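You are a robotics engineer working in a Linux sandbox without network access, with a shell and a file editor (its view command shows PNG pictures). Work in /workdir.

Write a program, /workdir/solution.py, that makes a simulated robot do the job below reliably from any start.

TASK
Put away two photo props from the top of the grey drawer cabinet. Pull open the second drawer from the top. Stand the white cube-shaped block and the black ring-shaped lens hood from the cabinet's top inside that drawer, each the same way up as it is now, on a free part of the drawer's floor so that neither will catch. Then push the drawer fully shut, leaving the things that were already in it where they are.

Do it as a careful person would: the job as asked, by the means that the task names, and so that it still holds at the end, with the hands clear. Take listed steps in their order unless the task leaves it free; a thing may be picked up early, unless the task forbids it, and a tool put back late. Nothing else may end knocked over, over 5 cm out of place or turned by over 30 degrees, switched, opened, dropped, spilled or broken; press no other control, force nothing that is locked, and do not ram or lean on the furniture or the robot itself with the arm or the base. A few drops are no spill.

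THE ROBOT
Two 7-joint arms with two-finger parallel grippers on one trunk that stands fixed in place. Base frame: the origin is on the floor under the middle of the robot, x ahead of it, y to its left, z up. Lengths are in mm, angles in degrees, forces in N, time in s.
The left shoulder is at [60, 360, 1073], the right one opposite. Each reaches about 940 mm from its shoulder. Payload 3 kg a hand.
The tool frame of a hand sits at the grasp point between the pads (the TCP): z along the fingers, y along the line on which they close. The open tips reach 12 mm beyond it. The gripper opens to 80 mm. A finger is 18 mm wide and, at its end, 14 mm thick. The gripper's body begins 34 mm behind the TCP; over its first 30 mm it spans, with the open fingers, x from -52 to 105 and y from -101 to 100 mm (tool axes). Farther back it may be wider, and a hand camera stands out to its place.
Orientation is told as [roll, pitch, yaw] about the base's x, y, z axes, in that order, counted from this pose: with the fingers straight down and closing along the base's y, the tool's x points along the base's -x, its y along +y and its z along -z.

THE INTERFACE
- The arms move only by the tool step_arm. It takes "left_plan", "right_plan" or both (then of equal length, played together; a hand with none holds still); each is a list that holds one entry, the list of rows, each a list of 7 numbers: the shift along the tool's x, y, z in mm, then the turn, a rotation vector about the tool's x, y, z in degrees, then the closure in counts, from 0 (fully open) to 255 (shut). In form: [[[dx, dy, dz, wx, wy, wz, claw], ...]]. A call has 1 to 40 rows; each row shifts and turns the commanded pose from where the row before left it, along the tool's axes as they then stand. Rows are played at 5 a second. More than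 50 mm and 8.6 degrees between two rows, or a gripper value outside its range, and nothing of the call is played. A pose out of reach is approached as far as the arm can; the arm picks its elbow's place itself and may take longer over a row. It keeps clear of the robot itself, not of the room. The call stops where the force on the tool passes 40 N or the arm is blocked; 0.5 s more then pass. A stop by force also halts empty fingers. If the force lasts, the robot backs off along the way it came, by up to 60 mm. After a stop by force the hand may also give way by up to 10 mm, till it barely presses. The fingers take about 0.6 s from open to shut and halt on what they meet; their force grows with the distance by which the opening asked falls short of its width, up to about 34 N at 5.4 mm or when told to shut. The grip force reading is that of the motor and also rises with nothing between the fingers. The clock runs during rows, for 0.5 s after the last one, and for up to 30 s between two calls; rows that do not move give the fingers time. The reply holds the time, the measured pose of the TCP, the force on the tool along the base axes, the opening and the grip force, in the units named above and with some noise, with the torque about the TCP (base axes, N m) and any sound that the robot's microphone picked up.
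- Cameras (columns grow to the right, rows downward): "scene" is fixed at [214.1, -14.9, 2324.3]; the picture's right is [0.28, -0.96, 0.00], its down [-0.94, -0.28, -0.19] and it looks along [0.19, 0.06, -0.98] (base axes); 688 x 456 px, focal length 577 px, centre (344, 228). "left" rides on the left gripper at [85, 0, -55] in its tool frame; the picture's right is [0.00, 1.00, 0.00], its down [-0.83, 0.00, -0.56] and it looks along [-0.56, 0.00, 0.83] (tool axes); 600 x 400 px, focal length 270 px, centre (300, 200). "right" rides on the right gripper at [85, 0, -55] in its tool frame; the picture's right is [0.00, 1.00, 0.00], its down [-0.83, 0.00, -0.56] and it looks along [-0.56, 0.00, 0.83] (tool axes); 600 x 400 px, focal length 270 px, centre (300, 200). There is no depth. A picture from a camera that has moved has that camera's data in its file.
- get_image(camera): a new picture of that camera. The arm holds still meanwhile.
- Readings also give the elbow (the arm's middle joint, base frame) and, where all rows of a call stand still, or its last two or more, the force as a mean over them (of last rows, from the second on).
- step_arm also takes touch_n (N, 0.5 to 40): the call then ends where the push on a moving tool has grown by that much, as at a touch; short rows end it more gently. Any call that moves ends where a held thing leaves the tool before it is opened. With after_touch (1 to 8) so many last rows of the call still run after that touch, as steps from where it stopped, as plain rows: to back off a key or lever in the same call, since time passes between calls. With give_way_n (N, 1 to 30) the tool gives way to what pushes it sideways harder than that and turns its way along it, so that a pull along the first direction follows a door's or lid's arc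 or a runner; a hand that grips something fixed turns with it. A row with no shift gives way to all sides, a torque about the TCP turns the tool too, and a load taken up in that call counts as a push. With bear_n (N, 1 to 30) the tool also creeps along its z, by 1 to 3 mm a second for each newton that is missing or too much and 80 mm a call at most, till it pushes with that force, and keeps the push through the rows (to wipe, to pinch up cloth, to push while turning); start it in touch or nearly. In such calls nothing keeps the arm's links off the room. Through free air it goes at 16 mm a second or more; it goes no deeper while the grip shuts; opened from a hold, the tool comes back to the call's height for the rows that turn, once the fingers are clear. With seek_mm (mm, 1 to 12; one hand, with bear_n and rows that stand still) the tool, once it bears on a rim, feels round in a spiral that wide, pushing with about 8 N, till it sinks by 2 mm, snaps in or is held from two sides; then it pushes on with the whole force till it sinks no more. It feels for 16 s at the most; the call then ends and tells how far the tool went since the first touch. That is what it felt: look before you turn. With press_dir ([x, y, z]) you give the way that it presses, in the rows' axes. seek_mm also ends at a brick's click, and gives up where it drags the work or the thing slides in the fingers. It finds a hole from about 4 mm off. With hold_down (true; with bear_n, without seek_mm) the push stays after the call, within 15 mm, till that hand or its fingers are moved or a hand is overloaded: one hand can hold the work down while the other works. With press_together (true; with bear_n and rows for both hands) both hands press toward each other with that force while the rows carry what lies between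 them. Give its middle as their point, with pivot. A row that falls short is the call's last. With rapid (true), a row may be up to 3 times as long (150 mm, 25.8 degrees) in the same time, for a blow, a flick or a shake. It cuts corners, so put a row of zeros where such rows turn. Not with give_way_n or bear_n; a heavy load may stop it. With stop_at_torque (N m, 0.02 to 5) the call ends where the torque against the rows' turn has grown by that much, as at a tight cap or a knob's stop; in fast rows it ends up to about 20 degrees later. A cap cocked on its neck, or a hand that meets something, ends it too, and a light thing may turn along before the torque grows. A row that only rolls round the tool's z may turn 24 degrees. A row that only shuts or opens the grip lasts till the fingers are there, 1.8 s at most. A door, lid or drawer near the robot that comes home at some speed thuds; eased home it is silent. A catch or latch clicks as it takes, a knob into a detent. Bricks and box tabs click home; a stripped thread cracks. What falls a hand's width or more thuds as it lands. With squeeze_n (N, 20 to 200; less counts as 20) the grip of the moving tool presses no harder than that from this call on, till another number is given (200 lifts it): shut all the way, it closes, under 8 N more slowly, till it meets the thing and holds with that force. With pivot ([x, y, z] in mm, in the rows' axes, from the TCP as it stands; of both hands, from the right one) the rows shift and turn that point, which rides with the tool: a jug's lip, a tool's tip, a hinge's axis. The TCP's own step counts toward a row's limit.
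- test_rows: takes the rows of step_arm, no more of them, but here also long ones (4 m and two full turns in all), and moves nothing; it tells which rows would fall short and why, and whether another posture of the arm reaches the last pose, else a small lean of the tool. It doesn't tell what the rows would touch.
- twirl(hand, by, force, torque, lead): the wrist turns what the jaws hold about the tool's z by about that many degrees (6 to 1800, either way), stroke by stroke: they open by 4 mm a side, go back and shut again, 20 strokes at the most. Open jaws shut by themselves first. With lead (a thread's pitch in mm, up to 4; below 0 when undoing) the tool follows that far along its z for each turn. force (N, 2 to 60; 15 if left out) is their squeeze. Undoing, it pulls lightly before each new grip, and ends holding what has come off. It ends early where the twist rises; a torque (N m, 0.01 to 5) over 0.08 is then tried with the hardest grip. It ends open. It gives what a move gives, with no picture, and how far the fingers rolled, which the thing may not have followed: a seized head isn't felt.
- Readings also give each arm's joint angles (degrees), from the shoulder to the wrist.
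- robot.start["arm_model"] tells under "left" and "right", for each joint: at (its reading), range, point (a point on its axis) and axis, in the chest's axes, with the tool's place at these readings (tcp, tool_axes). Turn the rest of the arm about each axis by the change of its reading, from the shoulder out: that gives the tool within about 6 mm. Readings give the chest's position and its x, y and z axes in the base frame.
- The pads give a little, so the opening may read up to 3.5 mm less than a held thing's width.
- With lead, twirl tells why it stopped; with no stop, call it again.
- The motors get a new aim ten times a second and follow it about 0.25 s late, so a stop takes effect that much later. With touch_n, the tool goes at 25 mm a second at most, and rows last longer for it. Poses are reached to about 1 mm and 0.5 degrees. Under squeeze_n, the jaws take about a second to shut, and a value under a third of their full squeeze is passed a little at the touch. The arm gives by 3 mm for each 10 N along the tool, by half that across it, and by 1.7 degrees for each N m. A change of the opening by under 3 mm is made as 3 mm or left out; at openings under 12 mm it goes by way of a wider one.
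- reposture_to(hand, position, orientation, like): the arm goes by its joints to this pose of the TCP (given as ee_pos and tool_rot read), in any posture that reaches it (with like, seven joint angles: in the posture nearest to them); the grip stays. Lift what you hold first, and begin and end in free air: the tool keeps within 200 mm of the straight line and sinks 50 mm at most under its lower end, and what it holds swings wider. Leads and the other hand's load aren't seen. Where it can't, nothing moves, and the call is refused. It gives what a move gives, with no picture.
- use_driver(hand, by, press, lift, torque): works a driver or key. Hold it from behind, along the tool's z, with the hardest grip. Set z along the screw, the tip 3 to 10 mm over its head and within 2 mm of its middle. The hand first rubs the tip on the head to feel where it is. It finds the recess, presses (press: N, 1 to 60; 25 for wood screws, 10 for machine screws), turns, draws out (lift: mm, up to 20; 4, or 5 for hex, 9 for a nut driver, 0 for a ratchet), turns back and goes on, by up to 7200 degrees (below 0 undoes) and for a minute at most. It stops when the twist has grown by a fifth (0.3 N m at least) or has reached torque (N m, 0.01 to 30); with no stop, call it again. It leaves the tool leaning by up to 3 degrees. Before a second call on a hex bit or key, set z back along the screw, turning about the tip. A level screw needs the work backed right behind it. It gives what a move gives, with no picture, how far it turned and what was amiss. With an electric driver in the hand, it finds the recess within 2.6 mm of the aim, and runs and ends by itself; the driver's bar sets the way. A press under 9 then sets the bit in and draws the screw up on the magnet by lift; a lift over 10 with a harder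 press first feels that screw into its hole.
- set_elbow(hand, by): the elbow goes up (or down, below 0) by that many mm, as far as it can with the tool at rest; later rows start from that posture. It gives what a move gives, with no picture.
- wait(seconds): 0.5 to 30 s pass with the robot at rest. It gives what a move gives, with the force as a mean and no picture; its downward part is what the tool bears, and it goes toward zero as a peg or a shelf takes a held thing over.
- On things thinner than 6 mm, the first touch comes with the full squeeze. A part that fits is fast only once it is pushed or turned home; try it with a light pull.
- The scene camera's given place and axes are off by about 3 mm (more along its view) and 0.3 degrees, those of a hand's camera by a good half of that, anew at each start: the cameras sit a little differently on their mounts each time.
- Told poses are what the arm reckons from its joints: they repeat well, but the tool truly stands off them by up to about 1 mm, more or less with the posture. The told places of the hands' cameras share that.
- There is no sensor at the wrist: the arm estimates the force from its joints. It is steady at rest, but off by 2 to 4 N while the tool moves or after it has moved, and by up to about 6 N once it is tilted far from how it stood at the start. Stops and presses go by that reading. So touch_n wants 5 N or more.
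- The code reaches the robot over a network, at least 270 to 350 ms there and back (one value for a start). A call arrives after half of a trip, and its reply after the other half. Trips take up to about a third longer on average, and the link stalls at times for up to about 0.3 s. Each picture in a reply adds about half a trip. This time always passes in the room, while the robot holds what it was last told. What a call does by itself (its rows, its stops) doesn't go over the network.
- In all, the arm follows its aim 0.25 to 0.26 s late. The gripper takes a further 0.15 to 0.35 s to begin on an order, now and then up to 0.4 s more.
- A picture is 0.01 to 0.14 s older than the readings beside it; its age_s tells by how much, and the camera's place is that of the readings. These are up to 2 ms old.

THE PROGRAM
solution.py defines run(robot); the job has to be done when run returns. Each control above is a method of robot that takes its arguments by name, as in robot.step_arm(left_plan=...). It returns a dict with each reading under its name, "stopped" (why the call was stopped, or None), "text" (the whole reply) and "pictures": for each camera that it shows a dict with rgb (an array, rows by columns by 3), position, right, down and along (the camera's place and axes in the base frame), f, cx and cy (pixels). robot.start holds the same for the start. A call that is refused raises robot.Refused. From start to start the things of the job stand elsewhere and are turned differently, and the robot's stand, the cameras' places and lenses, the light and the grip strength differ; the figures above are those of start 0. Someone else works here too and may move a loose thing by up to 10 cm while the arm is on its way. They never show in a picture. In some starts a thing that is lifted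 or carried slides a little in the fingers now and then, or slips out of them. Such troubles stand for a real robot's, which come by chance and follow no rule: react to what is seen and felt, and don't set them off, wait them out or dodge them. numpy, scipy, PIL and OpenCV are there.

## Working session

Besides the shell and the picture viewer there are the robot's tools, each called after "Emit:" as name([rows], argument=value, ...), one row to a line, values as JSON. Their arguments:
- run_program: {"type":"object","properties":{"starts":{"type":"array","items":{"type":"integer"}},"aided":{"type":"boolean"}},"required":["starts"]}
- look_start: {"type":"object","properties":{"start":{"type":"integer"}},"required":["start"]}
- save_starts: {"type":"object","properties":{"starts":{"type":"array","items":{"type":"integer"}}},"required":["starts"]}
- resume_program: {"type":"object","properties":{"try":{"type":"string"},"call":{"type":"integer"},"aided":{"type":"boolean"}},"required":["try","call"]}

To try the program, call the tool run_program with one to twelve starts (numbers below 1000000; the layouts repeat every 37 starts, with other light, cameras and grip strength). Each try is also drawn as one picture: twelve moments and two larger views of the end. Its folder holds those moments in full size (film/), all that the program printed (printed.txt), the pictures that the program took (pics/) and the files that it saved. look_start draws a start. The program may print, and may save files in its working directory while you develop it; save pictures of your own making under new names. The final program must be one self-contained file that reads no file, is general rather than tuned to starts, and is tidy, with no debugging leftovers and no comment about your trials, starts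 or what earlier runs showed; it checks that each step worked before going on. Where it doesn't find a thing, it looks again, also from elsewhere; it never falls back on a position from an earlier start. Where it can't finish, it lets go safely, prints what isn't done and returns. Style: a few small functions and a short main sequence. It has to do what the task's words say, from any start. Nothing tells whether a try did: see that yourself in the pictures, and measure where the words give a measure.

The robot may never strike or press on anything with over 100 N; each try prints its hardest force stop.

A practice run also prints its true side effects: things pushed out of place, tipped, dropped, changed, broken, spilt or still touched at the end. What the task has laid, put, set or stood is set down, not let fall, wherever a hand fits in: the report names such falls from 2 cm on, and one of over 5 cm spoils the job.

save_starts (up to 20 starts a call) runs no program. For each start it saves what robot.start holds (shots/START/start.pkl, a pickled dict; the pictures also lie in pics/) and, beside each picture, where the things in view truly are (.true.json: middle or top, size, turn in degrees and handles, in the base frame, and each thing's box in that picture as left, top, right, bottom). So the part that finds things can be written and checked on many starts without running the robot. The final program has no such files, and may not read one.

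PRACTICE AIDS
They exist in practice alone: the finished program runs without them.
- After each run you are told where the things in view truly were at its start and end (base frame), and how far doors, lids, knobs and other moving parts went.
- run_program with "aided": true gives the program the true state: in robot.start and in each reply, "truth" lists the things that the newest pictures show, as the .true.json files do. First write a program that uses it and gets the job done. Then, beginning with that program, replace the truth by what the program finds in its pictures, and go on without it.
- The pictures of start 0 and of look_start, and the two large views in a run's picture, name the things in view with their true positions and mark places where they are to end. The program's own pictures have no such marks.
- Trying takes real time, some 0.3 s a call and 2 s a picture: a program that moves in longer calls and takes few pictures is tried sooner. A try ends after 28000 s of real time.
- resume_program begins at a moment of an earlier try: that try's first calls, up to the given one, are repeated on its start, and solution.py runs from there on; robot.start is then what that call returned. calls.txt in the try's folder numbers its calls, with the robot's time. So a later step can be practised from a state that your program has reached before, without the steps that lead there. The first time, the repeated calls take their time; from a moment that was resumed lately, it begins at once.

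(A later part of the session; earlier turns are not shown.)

```bash
cd /workdir; ls; ls dev; cat dev/prog.py
```

```text
dev
pics
runs
shots
solution.py
start0
base.py
geo.py
kin.py
m.py
m_left.png
m_right.png
m_scene.png
mont.py
o.png
o2.png
prog.py
summ.py
t1.py
t2.py
t3.py
t4.py
t5.py
t6.py
t7.py
t8.py
"""Put the white block and the lens hood away in the cabinet's second drawer.

All places are in the cabinet's frame, which is found from its handles: the origin is on
the floor under the middle of the shut handles, x runs into the cabinet, y to the left.
"""
from collections import namedtuple
from itertools import product

import cv2
import numpy as np
from scipy import ndimage
from scipy.spatial.transform import Rotation

Prop = namedtuple("Prop", "name round foot head height grip_height")
BLOCK = Prop("white block", False, 35, 35, 70, 50)
HOOD = Prop("lens hood", True, 38, 31.5, 42, 30)

TOP, FLOOR = 870, 593                     # heights of the cabinet's top and the drawer's floor
BARS = (761, 625, 490, 355)               # heights of the handles, from the top down
BAR = BARS[1]
TOP_AREA = (15, 580, -290, 290)           # x from, x to, y from, y to
LOW, TALL = 52, 190                       # heights allowed for things that are only seen from above
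TRUNK_FRONT = 163                         # base x of the edge of the robot's own mounting plate
CELL = 2.5                                # grain of the maps
OPEN, ASTRIDE, SHUT = 0, 150, 255         # closures: wide, loosely round a handle, gripping


class Trouble(Exception):
    """A step did not go as planned."""


# ---------------------------------------------------------------- geometry

def flat(position, heading=0.0):
    """An upright frame."""
    frame = np.eye(4)
    frame[:3, :3] = Rotation.from_euler("z", heading, degrees=True).as_matrix()
    frame[:3, 3] = position
    return frame


def pitched(angle):
    frame = np.eye(4)
    frame[:3, :3] = Rotation.from_euler("y", -angle, degrees=True).as_matrix()
    return frame


def tool(position, heading=0.0, tilt=0.0):
    """A tool pose with the fingers down, swung by tilt toward the heading; the camera is behind."""
    return flat(position, heading) @ pitched(tilt) @ np.diag([-1.0, 1, -1, 1])


def shifted(pose, x=0.0, y=0.0, z=0.0):
    return flat((x, y, z)) @ pose


def carried(poses, points):
    """The points, given in the poses' own axes, for one pose or a stack of them."""
    return points @ np.swapaxes(poses[..., :3, :3], -1, -2) + poses[..., None, :3, 3]


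def grid(*axes):
    return np.array(list(product(*axes)), float)


def line(start, end, step=40.0, long_way=False):
    """Poses from start (left out) to end, each at most one row from the last."""
    turn = Rotation.from_matrix(end[:3, :3] @ start[:3, :3].T).as_rotvec()
    if long_way:
        turn *= 1 - 2 * np.pi / np.linalg.norm(turn)
    shift = end[:3, 3] - start[:3, 3]
    count = int(max(np.linalg.norm(shift) / step, np.degrees(np.linalg.norm(turn)) / 8)) + 1
    share = np.arange(1, count + 1)[:, None] / count
    poses = np.tile(np.eye(4), (count, 1, 1))
    poses[:, :3, :3] = Rotation.from_rotvec(share * turn).as_matrix() @ start[:3, :3]
    poses[:, :3, 3] = start[:3, 3] + share * shift
    return poses


def balls(xs, ys, zs, radius):
    return grid(xs, ys, zs, [radius])


# The open hand as balls (x, y, z, radius) in tool axes: fingers, body, sensor box, camera, wrist.
HAND = np.vstack([
    balls((-4, 4), (-47, 47), (5, -6), 8), balls((0,), (-56, 56), (-24,), 12),
    balls((-11, 11), np.linspace(-92, 92, 11), (-44, -70, -97), 11),
    balls((-44,), (-10, 10), (-51, -70), 9), balls((92,), (0,), (-60,), 19),
    balls((45, 65), (0,), (-78,), 10), balls((0,), (-70, 70), (-128,), 22),
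    balls((0,), (0,), (-140, -175, -210, -250), 47)])


def outline(prop, count=24):
    """Points round the prop's side, for a half width of one."""
    angle = np.arange(count) * 2 * np.pi / count
    ring = np.c_[np.cos(angle), np.sin(angle), np.zeros(count)]
    return ring if prop.round else ring / np.abs(ring).max(1, keepdims=True)


def hull(prop):
    """Points on the rims of the prop's foot and head."""
    return np.vstack([outline(prop) * prop.foot, outline(prop) * prop.head + (0, 0, prop.height)])


# ---------------------------------------------------------------- the room

class Room:
    """What the arms must keep clear of: the furniture as boxes, loose things as mapped patches."""

    def __init__(self):
        self.frame = np.eye(4)
        self.pulled = 0.0
        self.things = {TOP: [Patch(TOP_AREA, None, TOP, TALL)], FLOOR: []}

    def boxes(self):
        fixed = [(35, 600, -298, 298, 0, TOP), (5, 600, -300, 300, 838, TOP),
                 (595, 2000, -2000, 2000, 0, 3000),                     # wall
                 (172, 600, 392, 2000, 0, 3000),                        # shelves
                 (-2000, -150, -2000, -380, 0, 800)]                    # table
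        fixed += [(-6, 35, -102, 102, z - 6, z + 6) for z in BARS if z != BAR]
        drawer = [(-6, 35, -102, 102, BAR - 6, BAR + 6), (35, 69, -297, 297, 561, 696),
                  (69, 540, -272, 272, 561, FLOOR),
                  (69, 540, -272, -255, 561, 690), (69, 540, 255, 272, 561, 690)]
        return np.vstack([fixed, np.array(drawer) - (self.pulled, self.pulled, 0, 0, 0, 0)])

    def drawer_area(self):
        return 75 - self.pulled, 30, -248, 248

    def clearance(self, points, radii=0.0, standing_on=None):
        """The least gap for each set of balls; the surface that they stand on does not count."""
        points = points.astype(np.float32)
        gap = np.full(points.shape[:-1], 200.0, np.float32)
        for box in self.boxes().astype(np.float32):
            if standing_on is None or box[5] > standing_on:
                out = np.maximum(np.maximum(box[::2] - points, points - box[1::2]), 0)
                gap = np.minimum(gap, np.sqrt(np.einsum("...i,...i", out, out)))
        for patch in sum(self.things.values(), []):
            gap = np.minimum(gap, patch.distance(points))
        return (gap - radii).min(-1)


class Patch:
    """Things of one height on a surface: the cells of an area that they cover (None for all)."""

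    def __init__(self, area, covered, level, height):
        self.corner = np.array([area[0], area[2]])
        self.bottom, self.top = level, level + height
        covered = np.ones(cells(area, level).shape[:2], bool) if covered is None else covered
        self.map = ndimage.distance_transform_edt(~covered) * CELL if covered.any() else covered + 1e3

    def distance(self, points):
        index = np.rint((points[..., :2] - self.corner) / CELL).astype(int)
        inside = np.clip(index, 0, np.array(self.map.shape) - 1)
        across = np.hypot(self.map[inside[..., 0], inside[..., 1]],
                          np.linalg.norm(index - inside, axis=-1) * CELL)
        up = np.maximum(np.maximum(points[..., 2] - self.top, self.bottom - points[..., 2]), 0)
        return np.hypot(across, up)


def cells(area, level):
    x, y = np.meshgrid(np.arange(area[0], area[1], CELL), np.arange(area[2], area[3], CELL), indexing="ij")
    return np.stack([x, y, np.full_like(x, level)], -1)


# ---------------------------------------------------------------- the arms

class Arm:
    """One arm: its readings, a model of its joints, and checked moves."""

    def __init__(self, robot, side, room):
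        self.robot, self.side, self.room = robot, side, room
        self.reply, self.closure = robot.start, OPEN
        model, chest = robot.start["arm_model"][side], np.array(robot.start["chest position"])
        self.zero, self.limits = np.radians(model["at"]), np.radians(model["range"])
        self.pivots, self.axes = np.array(model["point"]) + chest, np.array(model["axis"])
        self.tcp = flat(model["tcp"] + chest)
        self.tcp[:3, :3] = Rotation.from_matrix(np.transpose(model["tool_axes"])).as_matrix()
        self.brightest = None

    def read(self, name):
        return np.array(self.reply[f"{self.side}_{name}"])

    def pose(self):
        pose = tool(self.read("ee_pos"))
        pose[:3, :3] = Rotation.from_euler("xyz", self.read("tool_rot"), degrees=True).as_matrix() @ pose[:3, :3]
        return np.linalg.inv(self.room.frame) @ pose

    def joints(self):
        return np.radians(self.read("joint angles"))

    def shoulder(self):
        return carried(np.linalg.inv(self.room.frame), self.pivots[:1])[0]

    def chain(self, joints):
        """The tool's pose, and a point and the direction of each joint's axis."""
        frame, pivots, axes = np.linalg.inv(self.room.frame), [], []
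        for pivot, axis, angle in zip(self.pivots, self.axes, joints - self.zero):
            pivots.append(frame[:3, :3] @ pivot + frame[:3, 3])
            axes.append(frame[:3, :3] @ axis)
            frame[:3, :3] = frame[:3, :3] @ cv2.Rodrigues(axis * angle)[0]
            frame[:3, 3] = pivots[-1] - frame[:3, :3] @ pivot
        return frame @ self.tcp, np.array(pivots), np.array(axes)

    def follow(self, joints, path):
        """The joint angles at the path's end and the links' least clearance; None if out of reach."""
        links, inward = [], -1 if self.side == "left" else 1
        for goal in path:
            for _ in range(12):
                pose, pivots, axes = self.chain(joints)
                error = np.r_[(goal[:3, 3] - pose[:3, 3]) / 300,
                              cv2.Rodrigues(goal[:3, :3] @ pose[:3, :3].T)[0].ravel()]
                if np.linalg.norm(error) < 0.004:
                    break
                jacobian = np.vstack([np.cross(axes, pose[:3, 3] - pivots).T / 300, axes.T])
                joints = joints + jacobian.T @ np.linalg.solve(jacobian @ jacobian.T + 0.002 * np.eye(6), error)
            else:
                return None
            spare = np.minimum(joints - self.limits[:, 0], self.limits[:, 1] - joints)
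            if spare.min() < np.radians(3) or joints[3] < np.radians(36):
                return None
            forearm = np.linspace(pivots[3], pivots[4], 8)
            links.append(np.vstack([forearm, forearm[5:] + inward * 70 * axes[5],
                                    pivots[3] + 60 * axes[3], pivots[3] - 60 * axes[3]]))
        return joints, self.room.clearance(np.vstack(links), 58)

    def route(self, joints, start, end, margin=10.0, load=None, step=40.0):
        """A clear path and the joint angles at its end: straight, or over what lies between."""
        ends = [(start, end)] if load is None else []
        for rise in (0, 25, 50, 80, 130, 220):
            height = max(start[2, 3], end[2, 3]) + rise
            ends.append((shifted(start, z=height - start[2, 3]), shifted(end, z=height - end[2, 3])))
        turned = np.trace(start[:3, :3].T @ end[:3, :3]) < 2
        for long_way in (False, True)[:1 + turned]:
            for above_start, above_end in ends:
                path = np.vstack([line(start, above_start, step), line(above_start, above_end, step, long_way),
                                  line(above_end, end, step)])
                path = path[np.abs(np.diff(np.vstack([start[None], path]), axis=0)).max((1, 2)) > 1e-6]
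                if len(path) == 0:
                    return end[None], joints
                fine = np.vstack([line(a, b, 12) for a, b in zip([start, *path], path)])
                gaps = self.room.clearance(carried(fine, HAND[:, :3]), HAND[:, 3])
                if load is not None:
                    gaps = np.minimum(gaps, self.room.clearance(carried(fine, load)))
                if gaps.min() < min(margin, gaps[0] - 1, gaps[-1] - 1):
                    continue
                reached = self.follow(joints, path)
                if reached is None:
                    break
                if reached[1] > 10:
                    return path, reached[0]
        return None

    def rows(self, path):
        steps = np.linalg.inv(np.vstack([self.pose()[None], path[:-1]])) @ path
        turns = Rotation.from_matrix(steps[:, :3, :3]).as_rotvec(degrees=True)
        return [[*shift, *turn, self.closure] for shift, turn in zip(steps[:, :3, 3].tolist(), turns.tolist())]

    def can_play(self, path):
        """Whether the robot itself finds these poses in reach and clear of its own body."""
        reply = self.robot.test_rows(**{f"{self.side}_plan": [self.rows(np.array(path))]})
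        return f"{self.side} hand would fall short" not in reply

    def play(self, path, **options):
        """Runs through the poses; tells whether it got through without a stop."""
        for first in range(0, len(path), 40):
            rows = self.rows(path[first:first + 40])
            self.reply = self.robot.step_arm(**{f"{self.side}_plan": [rows]}, **options)
            if self.reply["stopped"]:
                return False
        return True

    def move(self, path, **options):
        if not self.play(path, **options):
            raise Trouble(self.reply["stopped"])
        if np.linalg.norm(self.pose()[:3, 3] - path[-1][:3, 3]) > (15 if "give_way_n" in options else 6):
            raise Trouble(f"the {self.side} arm fell short")

    def slide(self, end, step=25.0, **options):
        self.move(line(self.pose(), end, step), **options)

    def go(self, end):
        found = self.route(self.joints(), self.pose(), end)
        if found is None:
            raise Trouble(f"no clear way for the {self.side} arm")
        self.move(found[0])

    def grip(self, closure):
        """Sets the fingers and returns their gap."""
< truncated lines 328-479 >
...ndimage.binary_closing(image < -0.45, iterations=2))
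        light = ndimage.binary_opening(cv2.GaussianBlur(image, (0, 0), 2) > 0.2, iterations=3)
        dark = dark & (ndimage.binary_fill_holes(image < -0.75) | hidden)
        covered = covered & (black | hidden | (light & (level == TOP)))
    return ndimage.binary_opening(dark, iterations=6), covered


def footprint(prop, place, area, margin=0.0):
    """The cells of the area that the prop stands on."""
    own = (cells(area, place[2]) - place[:3]) @ flat((0, 0, 0), place[3])[:3, :3]
    return np.linalg.norm(own, 2 if prop.round else np.inf, axis=-1) < prop.foot + margin


def find_cabinet(robot, left, right, room):
    """Sets the room's frame from the four handles: roughly from afar, then from in front of them."""
    views = [View(picture, room.frame, name != "scene") for name, picture in robot.start["pictures"].items()]
    places = np.vstack([np.c_[carried(flat((650, 100, 0), heading), grid(np.arange(-300, 300, 6), np.arange(-300, 300, 25), [0])),
                              np.full(2400, heading)] for heading in range(0, 91, 5)])
    score, place = search(bar_match(BARS), views, places, 0.6)
    for heading in (0, 35, -20):
        if score > 0.2:
            break
        right.slide(tool((480, -150, 1200), heading))
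        score, place = search(bar_match(BARS), [right.look()], places, 0.6)
    else:
        raise Trouble("the cabinet's handles were not found")
    room.frame = flat(place[:3], place[3])
    park(right)
    place = find_bars(left, BARS, 0.0)
    room.frame = room.frame @ flat(place[:3], place[3])


def find_bars(arm, heights, pulled):
    """The place of these handles, looked for about so far out."""
    places = grid(np.arange(-60, 60, 4) - pulled, np.arange(-30, 31, 10), [0], (-3, 0, 3))
    for aside in (0, 80, -60):
        view = arm.look_from((-min(pulled + 170, 330), aside, 960), (-pulled, aside, BAR))
        score, place = search(bar_match(heights), [view], places, 0.4)
        if score > 0.25:
            return place
    raise Trouble("the drawer's handle was not found")


def survey(arm, level, shift=0.0):
    """Two views of the drawer's floor or the cabinet's top."""
    if level == FLOOR:
        return [arm.look_from((-200, y + shift, 1020), (-150, y, FLOOR)) for y in (-60, 140)]
    return [arm.look_from((-70, y + shift, 1290), (230, y, TOP)) for y in (150, -30)]


def note_things(room, views, level, known, wanted):
    """Maps a surface. The known props get their own heights; the wanted one is left out."""
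    area = TOP_AREA if level == TOP else room.drawer_area()
    dark, covered = map_things(views, area, level)
    patches = []
    for prop, place in known.items():
        if place is not None and place[2] == level:
            own = footprint(prop, place, area, 6)
            dark, covered = dark & ~own, covered & ~own
            if prop is not wanted:
                patches.append(Patch(area, footprint(prop, place, area), level, prop.height))
    patches.append(Patch(area, covered, level, LOW))
    if level == TOP:
        patches.append(Patch(area, ndimage.binary_dilation(dark, iterations=4), level, TALL))
    room.things[level] = patches


# ---------------------------------------------------------------- planning

Plan = namedtuple("Plan", "merit arm hold place spot")


def hold_of(prop, tilt):
    """The tool's pose in the prop's frame; a tilted hand takes the block nearer its edge."""
    return tool((0 if prop.round else -0.38 * tilt, 0, prop.grip_height + 0.06 * abs(tilt)), 0, tilt)


def hover_over(grasp):
    return shifted(grasp, z=65)


def hand_gaps(room, poses, rises):
    points = np.concatenate([carried(poses, HAND[:, :3]) + (0, 0, rise) for rise in rises], -2)
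    return room.clearance(points, np.tile(HAND[:, 3], len(rises)))


def best_pick(arm, prop, place, hold):
    """The best way round to take the prop with this hold: merit, place, joint angles."""
    headings = np.arange(0, 360, 15) if prop.round else place[3] + np.arange(0, 360, 90)
    grasps = np.array([flat(place[:3], heading) @ hold for heading in headings])
    options = []
    for heading, grasp, gap in zip(headings, grasps, hand_gaps(arm.room, grasps, (0, 30, 65))):
        if gap < 4 or np.linalg.norm((grasp @ flat((0, 0, -207)))[:3, 3] - arm.shoulder()) > 810:
            continue
        there = arm.route(arm.joints(), arm.pose(), hover_over(grasp), step=50)
        down = there and arm.follow(there[1], line(hover_over(grasp), grasp))
        if down and down[1] > 10:
            twist = abs(np.degrees(down[0][6] - arm.limits[6].mean()))
            merit = min(gap, 20) + 0.3 * min(down[1], 40) + 0.3 * min(np.degrees(down[0][3]), 55) - 0.02 * twist
            options.append((merit, np.r_[place[:3], heading], down[0]))
    return max(options, key=lambda option: option[0], default=None)


def drawer_spots(room, prop, other):
    """Places on the drawer's floor and their merits; room is left for the other prop."""
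    area = room.drawer_area()
    points = grid(np.arange(area[0] + 30, -40, 6), np.arange(area[2] + 30, area[3] - 30, 10), [FLOOR])
    points = points[room.clearance(points[:, None] + outline(HOOD) * prop.foot * np.linspace(0, 1, 24)[:, None] ** 0,
                                   standing_on=FLOOR) > 5]
    points = points[room.clearance(points[:, None], standing_on=FLOOR) > prop.foot]
    spots = np.array([(*point, heading) for point in points for heading in range(-180, 180, 30)]).reshape(-1, 4)
    frames = np.array([flat(spot[:3], spot[3]) for spot in spots]).reshape(-1, 4, 4)
    gaps = room.clearance(carried(frames, hull(prop)), standing_on=FLOOR)
    later = points[points[:, 0] < -66]
    if other and len(later):
        own = room.clearance(later[:, None] + hull(other), standing_on=FLOOR)
        apart = np.abs((later - frames[:, None, :3, 3]) @ frames[:, :3, :3])
        if not prop.round:
            apart = np.maximum(apart - prop.foot, 0)
        apart = np.linalg.norm(apart, axis=-1) - other.foot - prop.round * prop.foot
        gaps = np.minimum(gaps, np.minimum(apart, own).max(1))
    return spots[gaps > 6], np.minimum(gaps[gaps > 6], 30)


def nearer_spots(arm, prop, place):
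    """Free places on the top from which this arm can take the prop from straight above."""
    points = grid(np.arange(80, 500, 25), np.arange(-220, 221, 25), [TOP])
    away = np.linalg.norm(points[:, :2] - place[:2], axis=1)
    near = np.linalg.norm(points[:, :2] - arm.shoulder()[:2], axis=1) < 770
    gaps = arm.room.clearance(points[:, None], standing_on=TOP) - prop.foot * (1 if prop.round else 1.42)
    keep = near & (gaps > 20) & (away > 40) & (away < 320)
    merits = 0.4 * np.minimum(gaps, 80) - 0.1 * away - 0.03 * points[:, 0]
    turns = (0, -30, 30)
    spots = np.array([(*point, place[3] + turn) for point in points[keep] for turn in turns]).reshape(-1, 4)
    return spots, np.repeat(merits[keep], len(turns)) - np.tile(np.abs(turns), keep.sum()) * 0.1


def carry_path(arm, joints, prop, hold, grasp, spot):
    """The way of the loaded hand from just over its grasp to just over the spot, or None."""
    end = flat(spot[:3], spot[3]) @ hold
    load = carried(np.linalg.inv(hold), hull(prop))
    found = arm.route(joints, shifted(grasp, z=20), shifted(end, z=20), 14, load, 25)
    return found[0] if found and arm.follow(found[1], end[None]) else None


def best_spot(arm, prop, hold, pick, spots, merits):
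    """The best of the spots that the hand can reach with this hold: merit, spot."""
    if len(spots) == 0:
        return None
    ends = np.array([flat(spot[:3], spot[3]) @ hold for spot in spots])
    gaps = hand_gaps(arm.room, ends, (0,))
    for rise in range(25, 300, 25):
        gaps[gaps > 4] = np.minimum(gaps[gaps > 4], hand_gaps(arm.room, ends[gaps > 4], (rise,)))
    merits = np.where(gaps > 4, 2 * merits + np.minimum(gaps, 15), -np.inf)
    grasp = flat(pick[1][:3], pick[1][3]) @ hold
    for _ in range(12):
        best = merits.argmax()
        if np.isinf(merits[best]):
            break
        if carry_path(arm, pick[2], prop, hold, grasp, spots[best]) is not None:
            return merits[best], spots[best]
        merits[(spots[:, 3] == spots[best, 3]) & (np.linalg.norm(spots[:, :2] - spots[best, :2], axis=1) < 60)] = -np.inf
    return None


def plan_move(left, right, prop, place, other):
    """Straight into the drawer if the hand fits there; else first to a handier place on the top."""
    spots = drawer_spots(left.room, prop, other)
    if len(spots[0]) == 0:
        raise Trouble("there is no free place in the drawer")
    for arm, direct in ((left, True), (left, False), (right, False)):
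        plans = []
        for tilt in (0, 10, -10, 20, -20, 30, -30) + (() if direct else (-38, 38, -46)):
            hold = hold_of(prop, tilt)
            pick = best_pick(arm, prop, place, hold)
            found = pick and best_spot(arm, prop, hold, pick, *(spots if direct else nearer_spots(left, prop, pick[1])))
            if found:
                plans.append(Plan(pick[0] + found[0] - 0.25 * abs(tilt), arm, hold, pick[1], found[1]))
        if plans:
            return max(plans, key=lambda plan: plan.merit)
    raise Trouble("it is out of reach")


# ---------------------------------------------------------------- steps

def park(arm):
    rest = (480, -520, 1200) if arm.side == "right" else (380, 330, 1200)
    arm.go(np.linalg.inv(arm.room.frame) @ tool(rest))


def on_handle(x, dip):
    """The left hand's pose on the handle, the fingers dipping by that angle from the level."""
    return flat((x, 0, BAR)) @ pitched(90 - dip) @ tool((0, 0, 2), -90, 10)


def close_on_handle(arm):
    if not 7 < arm.grip(SHUT) < 16:
        raise Trouble("the fingers missed the handle")


def take_handle(arm, dip):
    grasp = on_handle(-arm.room.pulled, dip)
    arm.go(shifted(grasp @ flat((0, 0, -45)), x=-15, z=130) if arm.room.pulled > 100 else shifted(grasp, x=-130, z=60))
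    arm.closure = ASTRIDE
    arm.slide(grasp @ flat((0, 0, -35)))
    arm.slide(grasp, 5, touch_n=9)
    close_on_handle(arm)


def roll_on_handle(arm, angle):
    """Swings the hand round the bar: steeper to clear the robot's body, flatter to clear the cabinet."""
    arm.grip(200)
    bar = flat((arm.pose() @ flat((0, 0, 2)))[:3, 3])
    arm.slide(bar @ pitched(-angle) @ np.linalg.inv(bar) @ arm.pose())
    close_on_handle(arm)


def run_drawer(arm, pulled):
    """Slides the held drawer until it is so far out."""
    start = arm.pose()
    try:
        arm.slide(shifted(start, x=arm.room.pulled - pulled), 14, give_way_n=8)
    finally:
        arm.room.pulled -= arm.pose()[0, 3] - start[0, 3]
    if not 7 < arm.read("finger_gap") < 16:
        raise Trouble("the handle slipped out of the fingers")


def leave_handle(arm):
    arm.grip(ASTRIDE)
    arm.slide(arm.pose() @ flat((0, 0, -35)))
    arm.slide(shifted(arm.pose(), x=-10, z=130) if arm.room.pulled > 100 else shifted(arm.pose(), x=-90, z=50))
    arm.grip(OPEN)


def open_drawer(arm):
    room = arm.room
    take_handle(arm, 25)
    run_drawer(arm, 110)
    roll_on_handle(arm, 18)
    for pulled in range(400, 250, -10):
        corners = carried(room.frame, grid([35 - pulled], (-297, 297), [0]))
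        end = shifted(arm.pose(), x=room.pulled - pulled)
        away = end @ flat((0, 0, -40))
        if corners[:, 0].min() > TRUNK_FRONT + 9 and arm.can_play([end, away, shifted(away, x=-10, z=130)]):
            break
    run_drawer(arm, pulled)
    leave_handle(arm)


def shut_drawer(arm):
    room = arm.room
    room.things[FLOOR] = []
    room.pulled = -find_bars(arm, [BAR], room.pulled)[0]
    take_handle(arm, 43 if room.pulled > 100 else 25)
    if room.pulled > 100:
        run_drawer(arm, 110)
        roll_on_handle(arm, -18)
    run_drawer(arm, min(15, room.pulled))
    arm.play(line(arm.pose(), shifted(arm.pose(), x=room.pulled + 12), 2), touch_n=12)
    room.pulled = 0.0
    leave_handle(arm)


def pick_up(plan, prop):
    """Looks again from over the prop, takes it, and returns the hold as it came out."""
    arm, place = plan.arm, plan.place
    arm.go(hover_over(flat(place[:3], place[3]) @ plan.hold))
    area = (place[0] - 35, place[0] + 35, place[1] - 35, place[1] + 35)
    seen = find_prop(prop, [arm.look()], area, place[2])
    if seen is None:
        raise Trouble("it is no longer where it was")
    turn = 0 if prop.round else (seen[3] - place[3] + 45) % 90 - 45
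    if np.linalg.norm(seen[:2] - place[:2]) > 12 or abs(turn) > 8:
        raise Trouble("it is no longer where it was")
    frame = flat(seen[:3], place[3] + turn)
    grasp = frame @ plan.hold
    arm.slide(shifted(grasp, z=prop.height - prop.grip_height + 22))
    arm.slide(grasp, 5, touch_n=7)
    if not holds(prop, arm.grip(SHUT)):
        raise Trouble("the fingers missed it")
    hold = np.linalg.inv(frame) @ arm.pose()
    hold[1, 3] = 0
    arm.slide(shifted(arm.pose(), z=20), 10)
    return hold


def holds(prop, gap):
    return 2 * prop.head - 8 < gap < 2 * prop.foot + 3


def set_down(plan, prop, hold):
    """Carries the prop over its spot, lowers it till it touches, and lets go."""
    arm = plan.arm
    path = carry_path(arm, arm.joints(), prop, hold, shifted(arm.pose(), z=-20), plan.spot)
    if path is None:
        raise Trouble("there is no clear way to carry it")
    arm.move(path)
    if not holds(prop, arm.read("finger_gap")):
        raise Trouble("it slipped out of the fingers")
    if arm.play(line(arm.pose(), shifted(path[-1], z=-30), 2), touch_n=7):
        raise Trouble("it did not touch down")
    let_go(arm)


def let_go(arm):
    arm.grip(OPEN)
    arm.slide(shifted(arm.pose(), z=65), 15)


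def stow(left, right, prop, stowed):
    """Brings one prop from wherever it stands to the drawer's floor."""
    room = left.room
    other = next((each for each in (BLOCK, HOOD) if each is not prop and each not in stowed), None)
    for attempt in range(8):
        note_things(room, survey(left, FLOOR), FLOOR, stowed, prop)
        views = survey(left, TOP)
        known = {each: find_prop(each, views, TOP_AREA, TOP) for each in (prop, other) if each}
        note_things(room, views, TOP, known, prop)
        if known[prop] is None:
            continue
        plan = plan_move(left, right, prop, known[prop], other)
        try:
            set_down(plan, prop, pick_up(plan, prop))
        except Trouble as trouble:
            print(f"{prop.name}: {trouble}")
            let_go(plan.arm)
            continue
        if plan.spot[2] == FLOOR:
            stowed[prop] = plan.spot
            return
    raise Trouble("gave up")


def run(robot):
    room = Room()
    left, right = Arm(robot, "left", room), Arm(robot, "right", room)
    find_cabinet(robot, left, right, room)
    open_drawer(left)
    stowed = {}
    for prop in (BLOCK, HOOD):
        stow(left, right, prop, stowed)
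    survey(left, FLOOR)
    shut_drawer(left)
    find_bars(left, [BAR], 0)
    park(left)
```

```bash
cd /workdir; sed -n 325,482p dev/prog.py; cat dev/t8.py; cat dev/geo.py; cat dev/m.py
```

```text
    def at(self, points):
        """Brightness at the points; NaN where the picture does not show them."""
        ray = (points - self.eye).astype(np.float32) @ self.matrix
        pixel = ray[..., :2] / np.maximum(ray[..., 2:], 1e-3)
        values = cv2.remap(self.image, pixel.reshape(len(points), -1, 2), None, cv2.INTER_LINEAR,
                           borderMode=cv2.BORDER_CONSTANT, borderValue=np.nan)
        return values.reshape(points.shape[:-1])

    def contrast(self, poses, inner, outer):
        """For each pose and edge (a row of points), how much brighter its inner side is."""
        step = self.at(carried(poses, inner.reshape(-1, 3))) - self.at(carried(poses, outer.reshape(-1, 3)))
        return step.reshape(len(poses), *inner.shape[:2]).mean(-1)


def camera_offset(brightest, picture):
    """How far the camera sits to the right of its mount, from where it sees the two dark pads."""
    if brightest is None:
        return 0.0
    middle, centres = int(picture["cx"]), []
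    for columns in (np.arange(middle - 175, middle - 80), np.arange(middle + 80, middle + 175)):
        window = cv2.GaussianBlur(brightest[255:360, columns], (0, 0), 1.5)
        dark = window < (np.percentile(window, 8) + np.percentile(window, 60)) / 2
        labels, _ = ndimage.label(ndimage.binary_opening(dark, iterations=4))
        pad = labels == 1 + np.bincount(labels.ravel(), minlength=2)[1:].argmax()
        centres.append(columns[np.nonzero(pad)[1]].mean() + 0.5 if pad.any() else np.nan)
    offset = (picture["cx"] - np.mean(centres)) * 92 / picture["f"]
    return offset if abs(offset) < 6 else 0.0


def bar_match(heights):
    """A score for the edges of bright handles at these heights."""
    def match(view, poses, blur):
        inner, outer = [], []
        for z, side in product(heights, (-1, 1)):
            for ys in np.linspace(-95, 95, 12).reshape(4, 3):
                inner.append(grid([0], ys, [z]))
                outer.append(grid([side * (11 + blur)], ys, [z]))
            for reach in (blur, 2 * blur):
                inner.append(grid((-2, 0, 2), [side * (101 - reach)], [z]))
                outer.append(grid((-2, 0, 2), [side * (101 + reach)], [z]))
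        step = view.contrast(poses, np.array(inner), np.array(outer))
        return step / (np.abs(step) + 0.3), np.ones_like(step)
    return match


def prop_match(prop):
    """A score for those edges of the prop's foot and head that the camera can see."""
    count = 12 if prop.round else 4
    angle = (np.arange(count)[:, None] + np.linspace(-0.4, 0.4, 3 if prop.round else 9)) * 2 * np.pi / count
    ring = np.stack([np.cos(angle), np.sin(angle), 0 * angle], -1)
    normals = ring[:, ring.shape[1] // 2] + (0, 0, (prop.foot - prop.head) / prop.height)
    if not prop.round:
        ring /= np.abs(ring).max(-1, keepdims=True)

    def match(view, poses, blur):
        inner, outer = (np.vstack([ring * (prop.foot + by), ring * (prop.head + by) + (0, 0, prop.height)])
                        for by in (-blur, blur))
        step = view.contrast(poses, inner, outer)
        eye = np.einsum("ni,nij->nj", view.eye - poses[:, :3, 3], poses[:, :3, :3])
        facing = eye @ normals.T > prop.foot
        if prop.round:
            return -step / (np.abs(step) + 0.3), np.hstack([facing, ~facing])
        return np.abs(step) / (np.abs(step) + 0.1), np.hstack([facing * 0.5, 1 - facing * 0.5])
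    return match


def scores(match, views, places, blur):
    """How well the views bear out each place (x, y, z, heading), at most one."""
    result = []
    for part in np.array_split(places, len(places) // 4000 + 1):
        poses = np.tile(np.eye(4), (len(part), 1, 1))
        poses[:, :3, :3] = Rotation.from_euler("z", part[:, 3:], degrees=True).as_matrix()
        poses[:, :3, 3] = part[:, :3]
        total = seen = possible = 0
        for view in views:
            value, weight = match(view, poses, blur)
            total = total + np.nansum(value * weight, 1)
            seen = seen + (weight * np.isfinite(value)).sum(1)
            possible = possible + weight.sum(1)
        result.append(total / np.maximum(seen, 0.6 * possible))
    return np.concatenate(result)


def search(match, views, places, turning):
    """The best of the places, refined, and its score."""
    rough, found = scores(match, views, places, 5.0), []
    for _ in range(6):
        place = places[rough.argmax()]
        rough[np.linalg.norm(places[:, :2] - place[:2], axis=1) < 25] = -1
        for step, blur in ((3, 4.0), (1.5, 2.5), (0.7, 2.0), (0.3, 1.5)):
            steps = np.arange(-2, 3) * step
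            nearby = place + grid(steps, steps, [0], steps * turning if turning else [0])
            place = nearby[scores(match, views, nearby, blur).argmax()]
        found.append((scores(match, views, place[None], 3.0)[0], place))
    return max(found, key=lambda item: item[0])


def find_prop(prop, views, area, level):
    """The prop's place (x, y, z, heading) in the area, or None."""
    places = grid(np.arange(area[0] + 15, area[1] - 15, 6), np.arange(area[2] + 15, area[3] - 15, 6),
                  [level], [0] if prop.round else np.arange(0, 90, 10))
    score, place = search(prop_match(prop), views, places, 0 if prop.round else 1)
    return place if score > 0.5 else None


def map_things(views, area, level):
    """Which cells of a surface are covered by something dark, and which by anything."""
    points = cells(area, level)
    dark = covered = np.ones(points.shape[:2], bool)
    for view in views:
        image = view.at(points)
        hidden = np.isnan(image)
        image[hidden] = np.nanmedian(image)
        coarse = ndimage.median_filter(image[::6, ::6], 17, mode="reflect")
        image -= cv2.resize(coarse, image.shape[::-1])
        black = ndimage.binary_fill_holes(ndimage.binary_closing(image < -0.45, iterations=2))
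        light = ndimage.binary_opening(cv2.GaussianBlur(image, (0, 0), 2) > 0.2, iterations=3)
        dark = dark & (ndimage.binary_fill_holes(image < -0.75) | hidden)
        covered = covered & (black | hidden | (light & (level == TOP)))
    return ndimage.binary_opening(dark, iterations=6), covered


def footprint(prop, place, area, margin=0.0):
    """The cells of the area that the prop stands on."""
    own = (cells(area, place[2]) - place[:3]) @ flat((0, 0, 0), place[3])[:3, :3]
    return np.linalg.norm(own, 2 if prop.round else np.inf, axis=-1) < prop.foot + margin


def find_cabinet(robot, left, right, room):
    """Sets the room's frame from the four handles: roughly from afar, then from in front of them."""
    views = [View(picture, room.frame, name != "scene") for name, picture in robot.start["pictures"].items()]
    places = np.vstack([np.c_[carried(flat((650, 100, 0), heading), grid(np.arange(-300, 300, 6), np.arange(-300, 300, 25), [0])),
                              np.full(2400, heading)] for heading in range(0, 91, 5)])
    score, place = search(bar_match(BARS), views, places, 0.6)
    for heading in (0, 35, -20):
        if score > 0.2:
            break
        right.slide(tool((480, -150, 1200), heading))
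        score, place = search(bar_match(BARS), [right.look()], places, 0.6)
    else:
        raise Trouble("the cabinet's handles were not found")
    room.frame = flat(place[:3], place[3])
    park(right)
    place = find_bars(left, BARS, 0.0)
    room.frame = room.frame @ flat(place[:3], place[3])


def find_bars(arm, heights, pulled):
    """The place of these handles, looked for about so far out."""
    places = grid(np.arange(-60, 60, 4) - pulled, np.arange(-30, 31, 10), [0], (-3, 0, 3))
    for aside in (0, 80, -60):
        view = arm.look_from((-min(pulled + 170, 330), aside, 960), (-pulled, aside, BAR))
        score, place = search(bar_match(heights), [view], places, 0.4)
        if score > 0.25:
            return place
    raise Trouble("the drawer's handle was not found")


import sys,time,json,pickle;sys.path.insert(0,'dev')
from prog import *
np.set_printoptions(precision=1,suppress=True,linewidth=200)
places = np.vstack([np.c_[carried(flat((650, 100, 0), heading), grid(np.arange(-300, 300, 6), np.arange(-300, 300, 25), [0])), np.full(2400, heading)] for heading in range(0, 91, 5)])
for s in range(26):
    st=pickle.load(open(f'shots/{s}/start.pkl','rb'))
    T=sum([json.load(open(f'shots/{s}/pics/000_{c}.true.json'))['things'] for c in ['scene','left','right']],[])
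    H=[t for t in T if t['name'].startswith('second')][0]['handles'][0]
    views=[View(p,np.eye(4),n!='scene') for n,p in st['pictures'].items()]
    t=time.time();sc,pl=search(bar_match(BARS),views,places,.6)
    far=places[np.linalg.norm(places[:,:2]-H[:2],axis=1)>150][::3]
    print(s,round(sc,2),pl-[H[0],H[1],0,45],round(time.time()-t,1),'false',round(search(bar_match(BARS),views,far,.6)[0],2))
import numpy as np,pickle,json,cv2
np.set_printoptions(precision=1,suppress=True,linewidth=200)
u=np.array([-1,-1,0])/2**.5;v=np.array([-1,1,0])/2**.5;Z=np.array([0,0,1.])
def load(path):
    p=json.load(open(path[:-4]+'.json'));p={k:np.array(x) if isinstance(x,list) else x for k,x in p.items()}
    p['rgb']=cv2.imread(path)[:,:,::-1].copy();return p
def proj(p,X):
    d=np.asarray(X,float)-p['position'];z=d@p['along']
    return np.stack([p['cx']+p['f']*(d@p['right'])/z,p['cy']+p['f']*(d@p['down'])/z],-1)
def ray(p,px):
    r=p['along']+(px[0]-p['cx'])/p['f']*p['right']+(px[1]-p['cy'])/p['f']*p['down'];return r/np.linalg.norm(r)
def tri(obs):
    A=0;b=0
    for p,px in obs:
        r=ray(p,px);M=np.eye(3)-np.outer(r,r);A=A+M;b=b+M@p['position']
    X=np.linalg.solve(A,b);return X,[np.linalg.norm(proj(p,X)-px) for p,px in obs]
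def onplane(p,px,n,c):
    r=ray(p,px);return p['position']+r*(c-p['position']@n)/(r@n)
def dlz(X,H): X=np.array(X)-[H[0],H[1],0];return np.array([-X@u,X@v,X[2]])
def xyz(P,H): P=np.array(P,float);return np.array([H[0],H[1],0])-P[...,:1]*u+P[...,1:2]*v+P[...,2:]*Z
def crop(p,x0,y0,x1,y1,k,out,gain=1):
    im=cv2.resize(p['rgb'][y0:y1,x0:x1,::-1],None,fx=k,fy=k,interpolation=cv2.INTER_CUBIC)
    if gain!=1: im=(255*(im/255)**(1/gain)).astype(np.uint8)
    cv2.imwrite(out,im)
import sys,cv2,numpy as np
out,cols=sys.argv[1],int(sys.argv[2]);ims=[]
for f in sys.argv[3:]:
    im=cv2.imread(f);im=cv2.resize(im,(600,400)) if im.shape[:2]!=(400,600) else im
    cv2.putText(im,'/'.join(f.split('/')[-3::2]),(5,15),0,0.5,(0,255,255),1);ims.append(im)
while len(ims)%cols: ims.append(np.zeros_like(ims[0]))
cv2.imwrite(out,np.vstack([np.hstack(ims[i:i+cols]) for i in range(0,len(ims),cols)]))
```

View /workdir/start0/pics/000_scene.png

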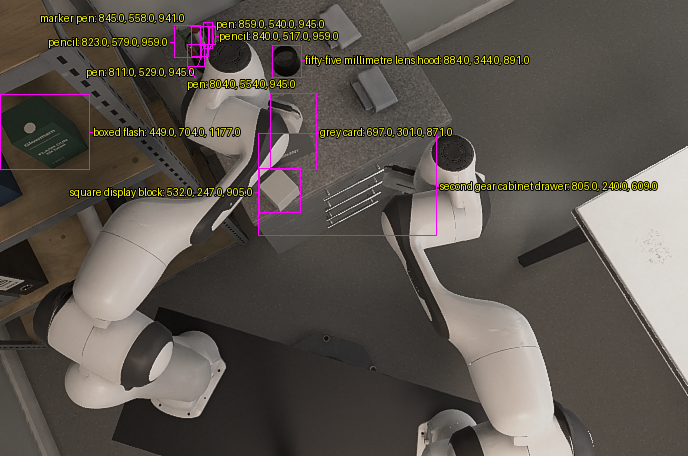

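```bash
cd /workdir; sed -n 278,326p dev/prog.py; cat dev/base.py | head -60; ls runs; ls runs/007*/ runs/007*/pics | head -60
```

```text
    def slide(self, end, step=25.0, **options):
        self.move(line(self.pose(), end, step), **options)

    def go(self, end):
        found = self.route(self.joints(), self.pose(), end)
        if found is None:
            raise Trouble(f"no clear way for the {self.side} arm")
        self.move(found[0])

    def grip(self, closure):
        """Sets the fingers and returns their gap."""
        self.closure = closure
        self.play(np.array([self.pose()] * 2))
        return float(self.read("finger_gap"))

    def look(self):
        self.reply = self.robot.get_image(camera=self.side)
        picture = self.reply["pictures"][self.side]
        if self.closure == OPEN:
            grey = picture["rgb"].mean(2)
            self.brightest = grey if self.brightest is None else np.maximum(self.brightest, grey)
        return View(picture, self.room.frame, True, camera_offset(self.brightest, picture))

    def look_from(self, eye, target, heading=0.0):
        """Aims the part of the picture that the fingers leave free at the target."""
        ahead = (np.array(target) - eye) @ flat((0, 0, 0), heading)[:3, :3]
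        pose = tool(eye, heading, np.degrees(np.arctan2(ahead[0], -ahead[2])) - 22)
        self.go(pose @ flat((-85, 0, 55)))
        return self.look()


# ---------------------------------------------------------------- seeing

class View:
    """A picture as log brightness of its weakest colour, which can be read at points in the room."""

    def __init__(self, picture, frame, fingers, offset=0.0):
        axes = np.array([picture["right"], picture["down"], picture["along"]]) @ frame[:3, :3]
        self.eye = (picture["position"] - frame[:3, 3]) @ frame[:3, :3] + offset * axes[0]
        lens = np.array([[picture["f"], 0, picture["cx"] - 0.5], [0, picture["f"], picture["cy"] - 0.5], [0, 0, 1]])
        self.matrix = (lens @ axes).T.astype(np.float32)
        self.image = np.log(cv2.GaussianBlur(picture["rgb"].min(2).astype(np.float32), (0, 0), 0.7) + 8)
        if fingers:
            row, column = np.indices(self.image.shape)
            side = np.abs(column - picture["cx"])
            self.image[(row > 260) & (side > 84) & (side < row * 1.15 - 140)] = np.nan

    def at(self, points):
        """Brightness at the points; NaN where the picture does not show them."""
import numpy as np, cv2, pickle
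from scipy.spatial.transform import Rotation as Rot
np.set_printoptions(precision=1,suppress=True,linewidth=200)
R0=np.diag([-1.,1,-1]); Z=np.array([0,0,1.])
class Arm:
    def __init__(s,start,hand):
        m=start['arm_model'][hand]; c=np.array(start['chest position'])
        s.at=np.radians(m['at']); s.rng=np.radians(m['range'])
        s.pt=np.array(m['point'])+c; s.ax=np.array(m['axis']); s.ax/=np.linalg.norm(s.ax,axis=1)[:,None]
        s.tcp=np.array(m['tcp'])+c; s.R=Rot.from_matrix(np.array(m['tool_axes']).T).as_matrix()
def frame(z,y):
    z=np.array(z,float);z/=np.linalg.norm(z);y=np.array(y,float);y-=z*(y@z);y/=np.linalg.norm(y)
    return np.c_[np.cross(y,z),y,z]
class Hand:
    def __init__(s,robot,side): s.r=robot;s.side=side;s.last=robot.start;s.claw=0;s.n=0
    def pose(s):
        return np.array(s.last[s.side+'_ee_pos']),Rot.from_euler('xyz',s.last[s.side+'_tool_rot'],degrees=True).as_matrix()@R0
    def show(s,tag):
        r=s.last;d=s.side
        print(tag,'t',r['time_s'],r[d+'_ee_pos'],r[d+'_tool_rot'],'F',r[d+'_contact_force'],'gap',r[d+'_finger_gap'],r[d+'_finger_force'],'q',r[d+'_joint angles'],'stop',r['stopped'],list(r.get('pictures',{})))
    def rows(s,p,R,step=40,turn=8):
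        p0,Ra=s.pose();w=Rot.from_matrix(Ra.T@R).as_rotvec()
        n=int(max(1,np.ceil(np.linalg.norm(p-p0)/step),np.ceil(np.degrees(np.linalg.norm(w))/turn)))
        out=[]
        for i in range(n):
            Ri=Ra@Rot.from_rotvec(w*i/n).as_matrix()
            out.append([*map(float,Ri.T@(p-p0)/n),*map(float,np.degrees(w)/n),s.claw])
        return out
    def go(s,p,R=None,step=40,tag='go',**kw):
        if R is None:R=s.pose()[1]
        rows=s.rows(np.array(p,float),R,step)
        for i in range(0,len(rows),40):
            s.last=s.r.step_arm(**{s.side+'_plan':[rows[i:i+40]]},**kw)
            if s.last['stopped']:break
        s.show(tag);pp,RR=s.pose()
        print('    err',pp-p,np.degrees(Rot.from_matrix(RR@R.T).as_rotvec()))
    def grip(s,claw,**kw):
        s.claw=claw;s.last=s.r.step_arm(**{s.side+'_plan':[[[0,0,0,0,0,0,claw]]*2]},**kw);s.show('grip')
    def repost(s,p,R,like=None):
        kw={} if like is None else {'like':list(map(float,like))}
        s.last=s.r.reposture_to(hand=s.side,position=list(map(float,p)),orientation=list(map(float,Rot.from_matrix(R@R0).as_euler('xyz',degrees=True))),**kw);s.show('repost')
    def pic(s,name,cam=None):
        cam=cam or s.side
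        r=s.r.get_image(camera=cam);p=r['pictures'][cam]
        pickle.dump(dict(pic=p,truth=r.get('truth'),read={k:v for k,v in r.items() if k not in('pictures',)}),open(name+'.pkl','wb'))
        return p
def truth(st,key):
    T=st['truth']
    if isinstance(T,dict):T=T['things']
    return [t for t in T if key in t['name']]
u=np.array([-1,-1,0])/2**.5;v=np.array([-1,1,0])/2**.5
003_start7
004_start0
004_start25
004_start3
004_start5
005_start0
005_start20
005_start3
005_start5
006_start4
007_start4
runs/007_start4/:
calls.txt
film
film.png
h0.pkl
h1.pkl
h2.pkl
h3.pkl
p0.pkl
p1.pkl
pics
printed.txt
solution.py

runs/007_start4/pics:
000_left.json
000_left.png
000_right.json
000_right.png
000_scene.json
000_scene.png
004_left.json
004_left.png
006_left.json
006_left.png
010_left.json
010_left.png
012_left.json
012_left.png
015_left.json
015_left.png
018_left.json
018_left.png
```

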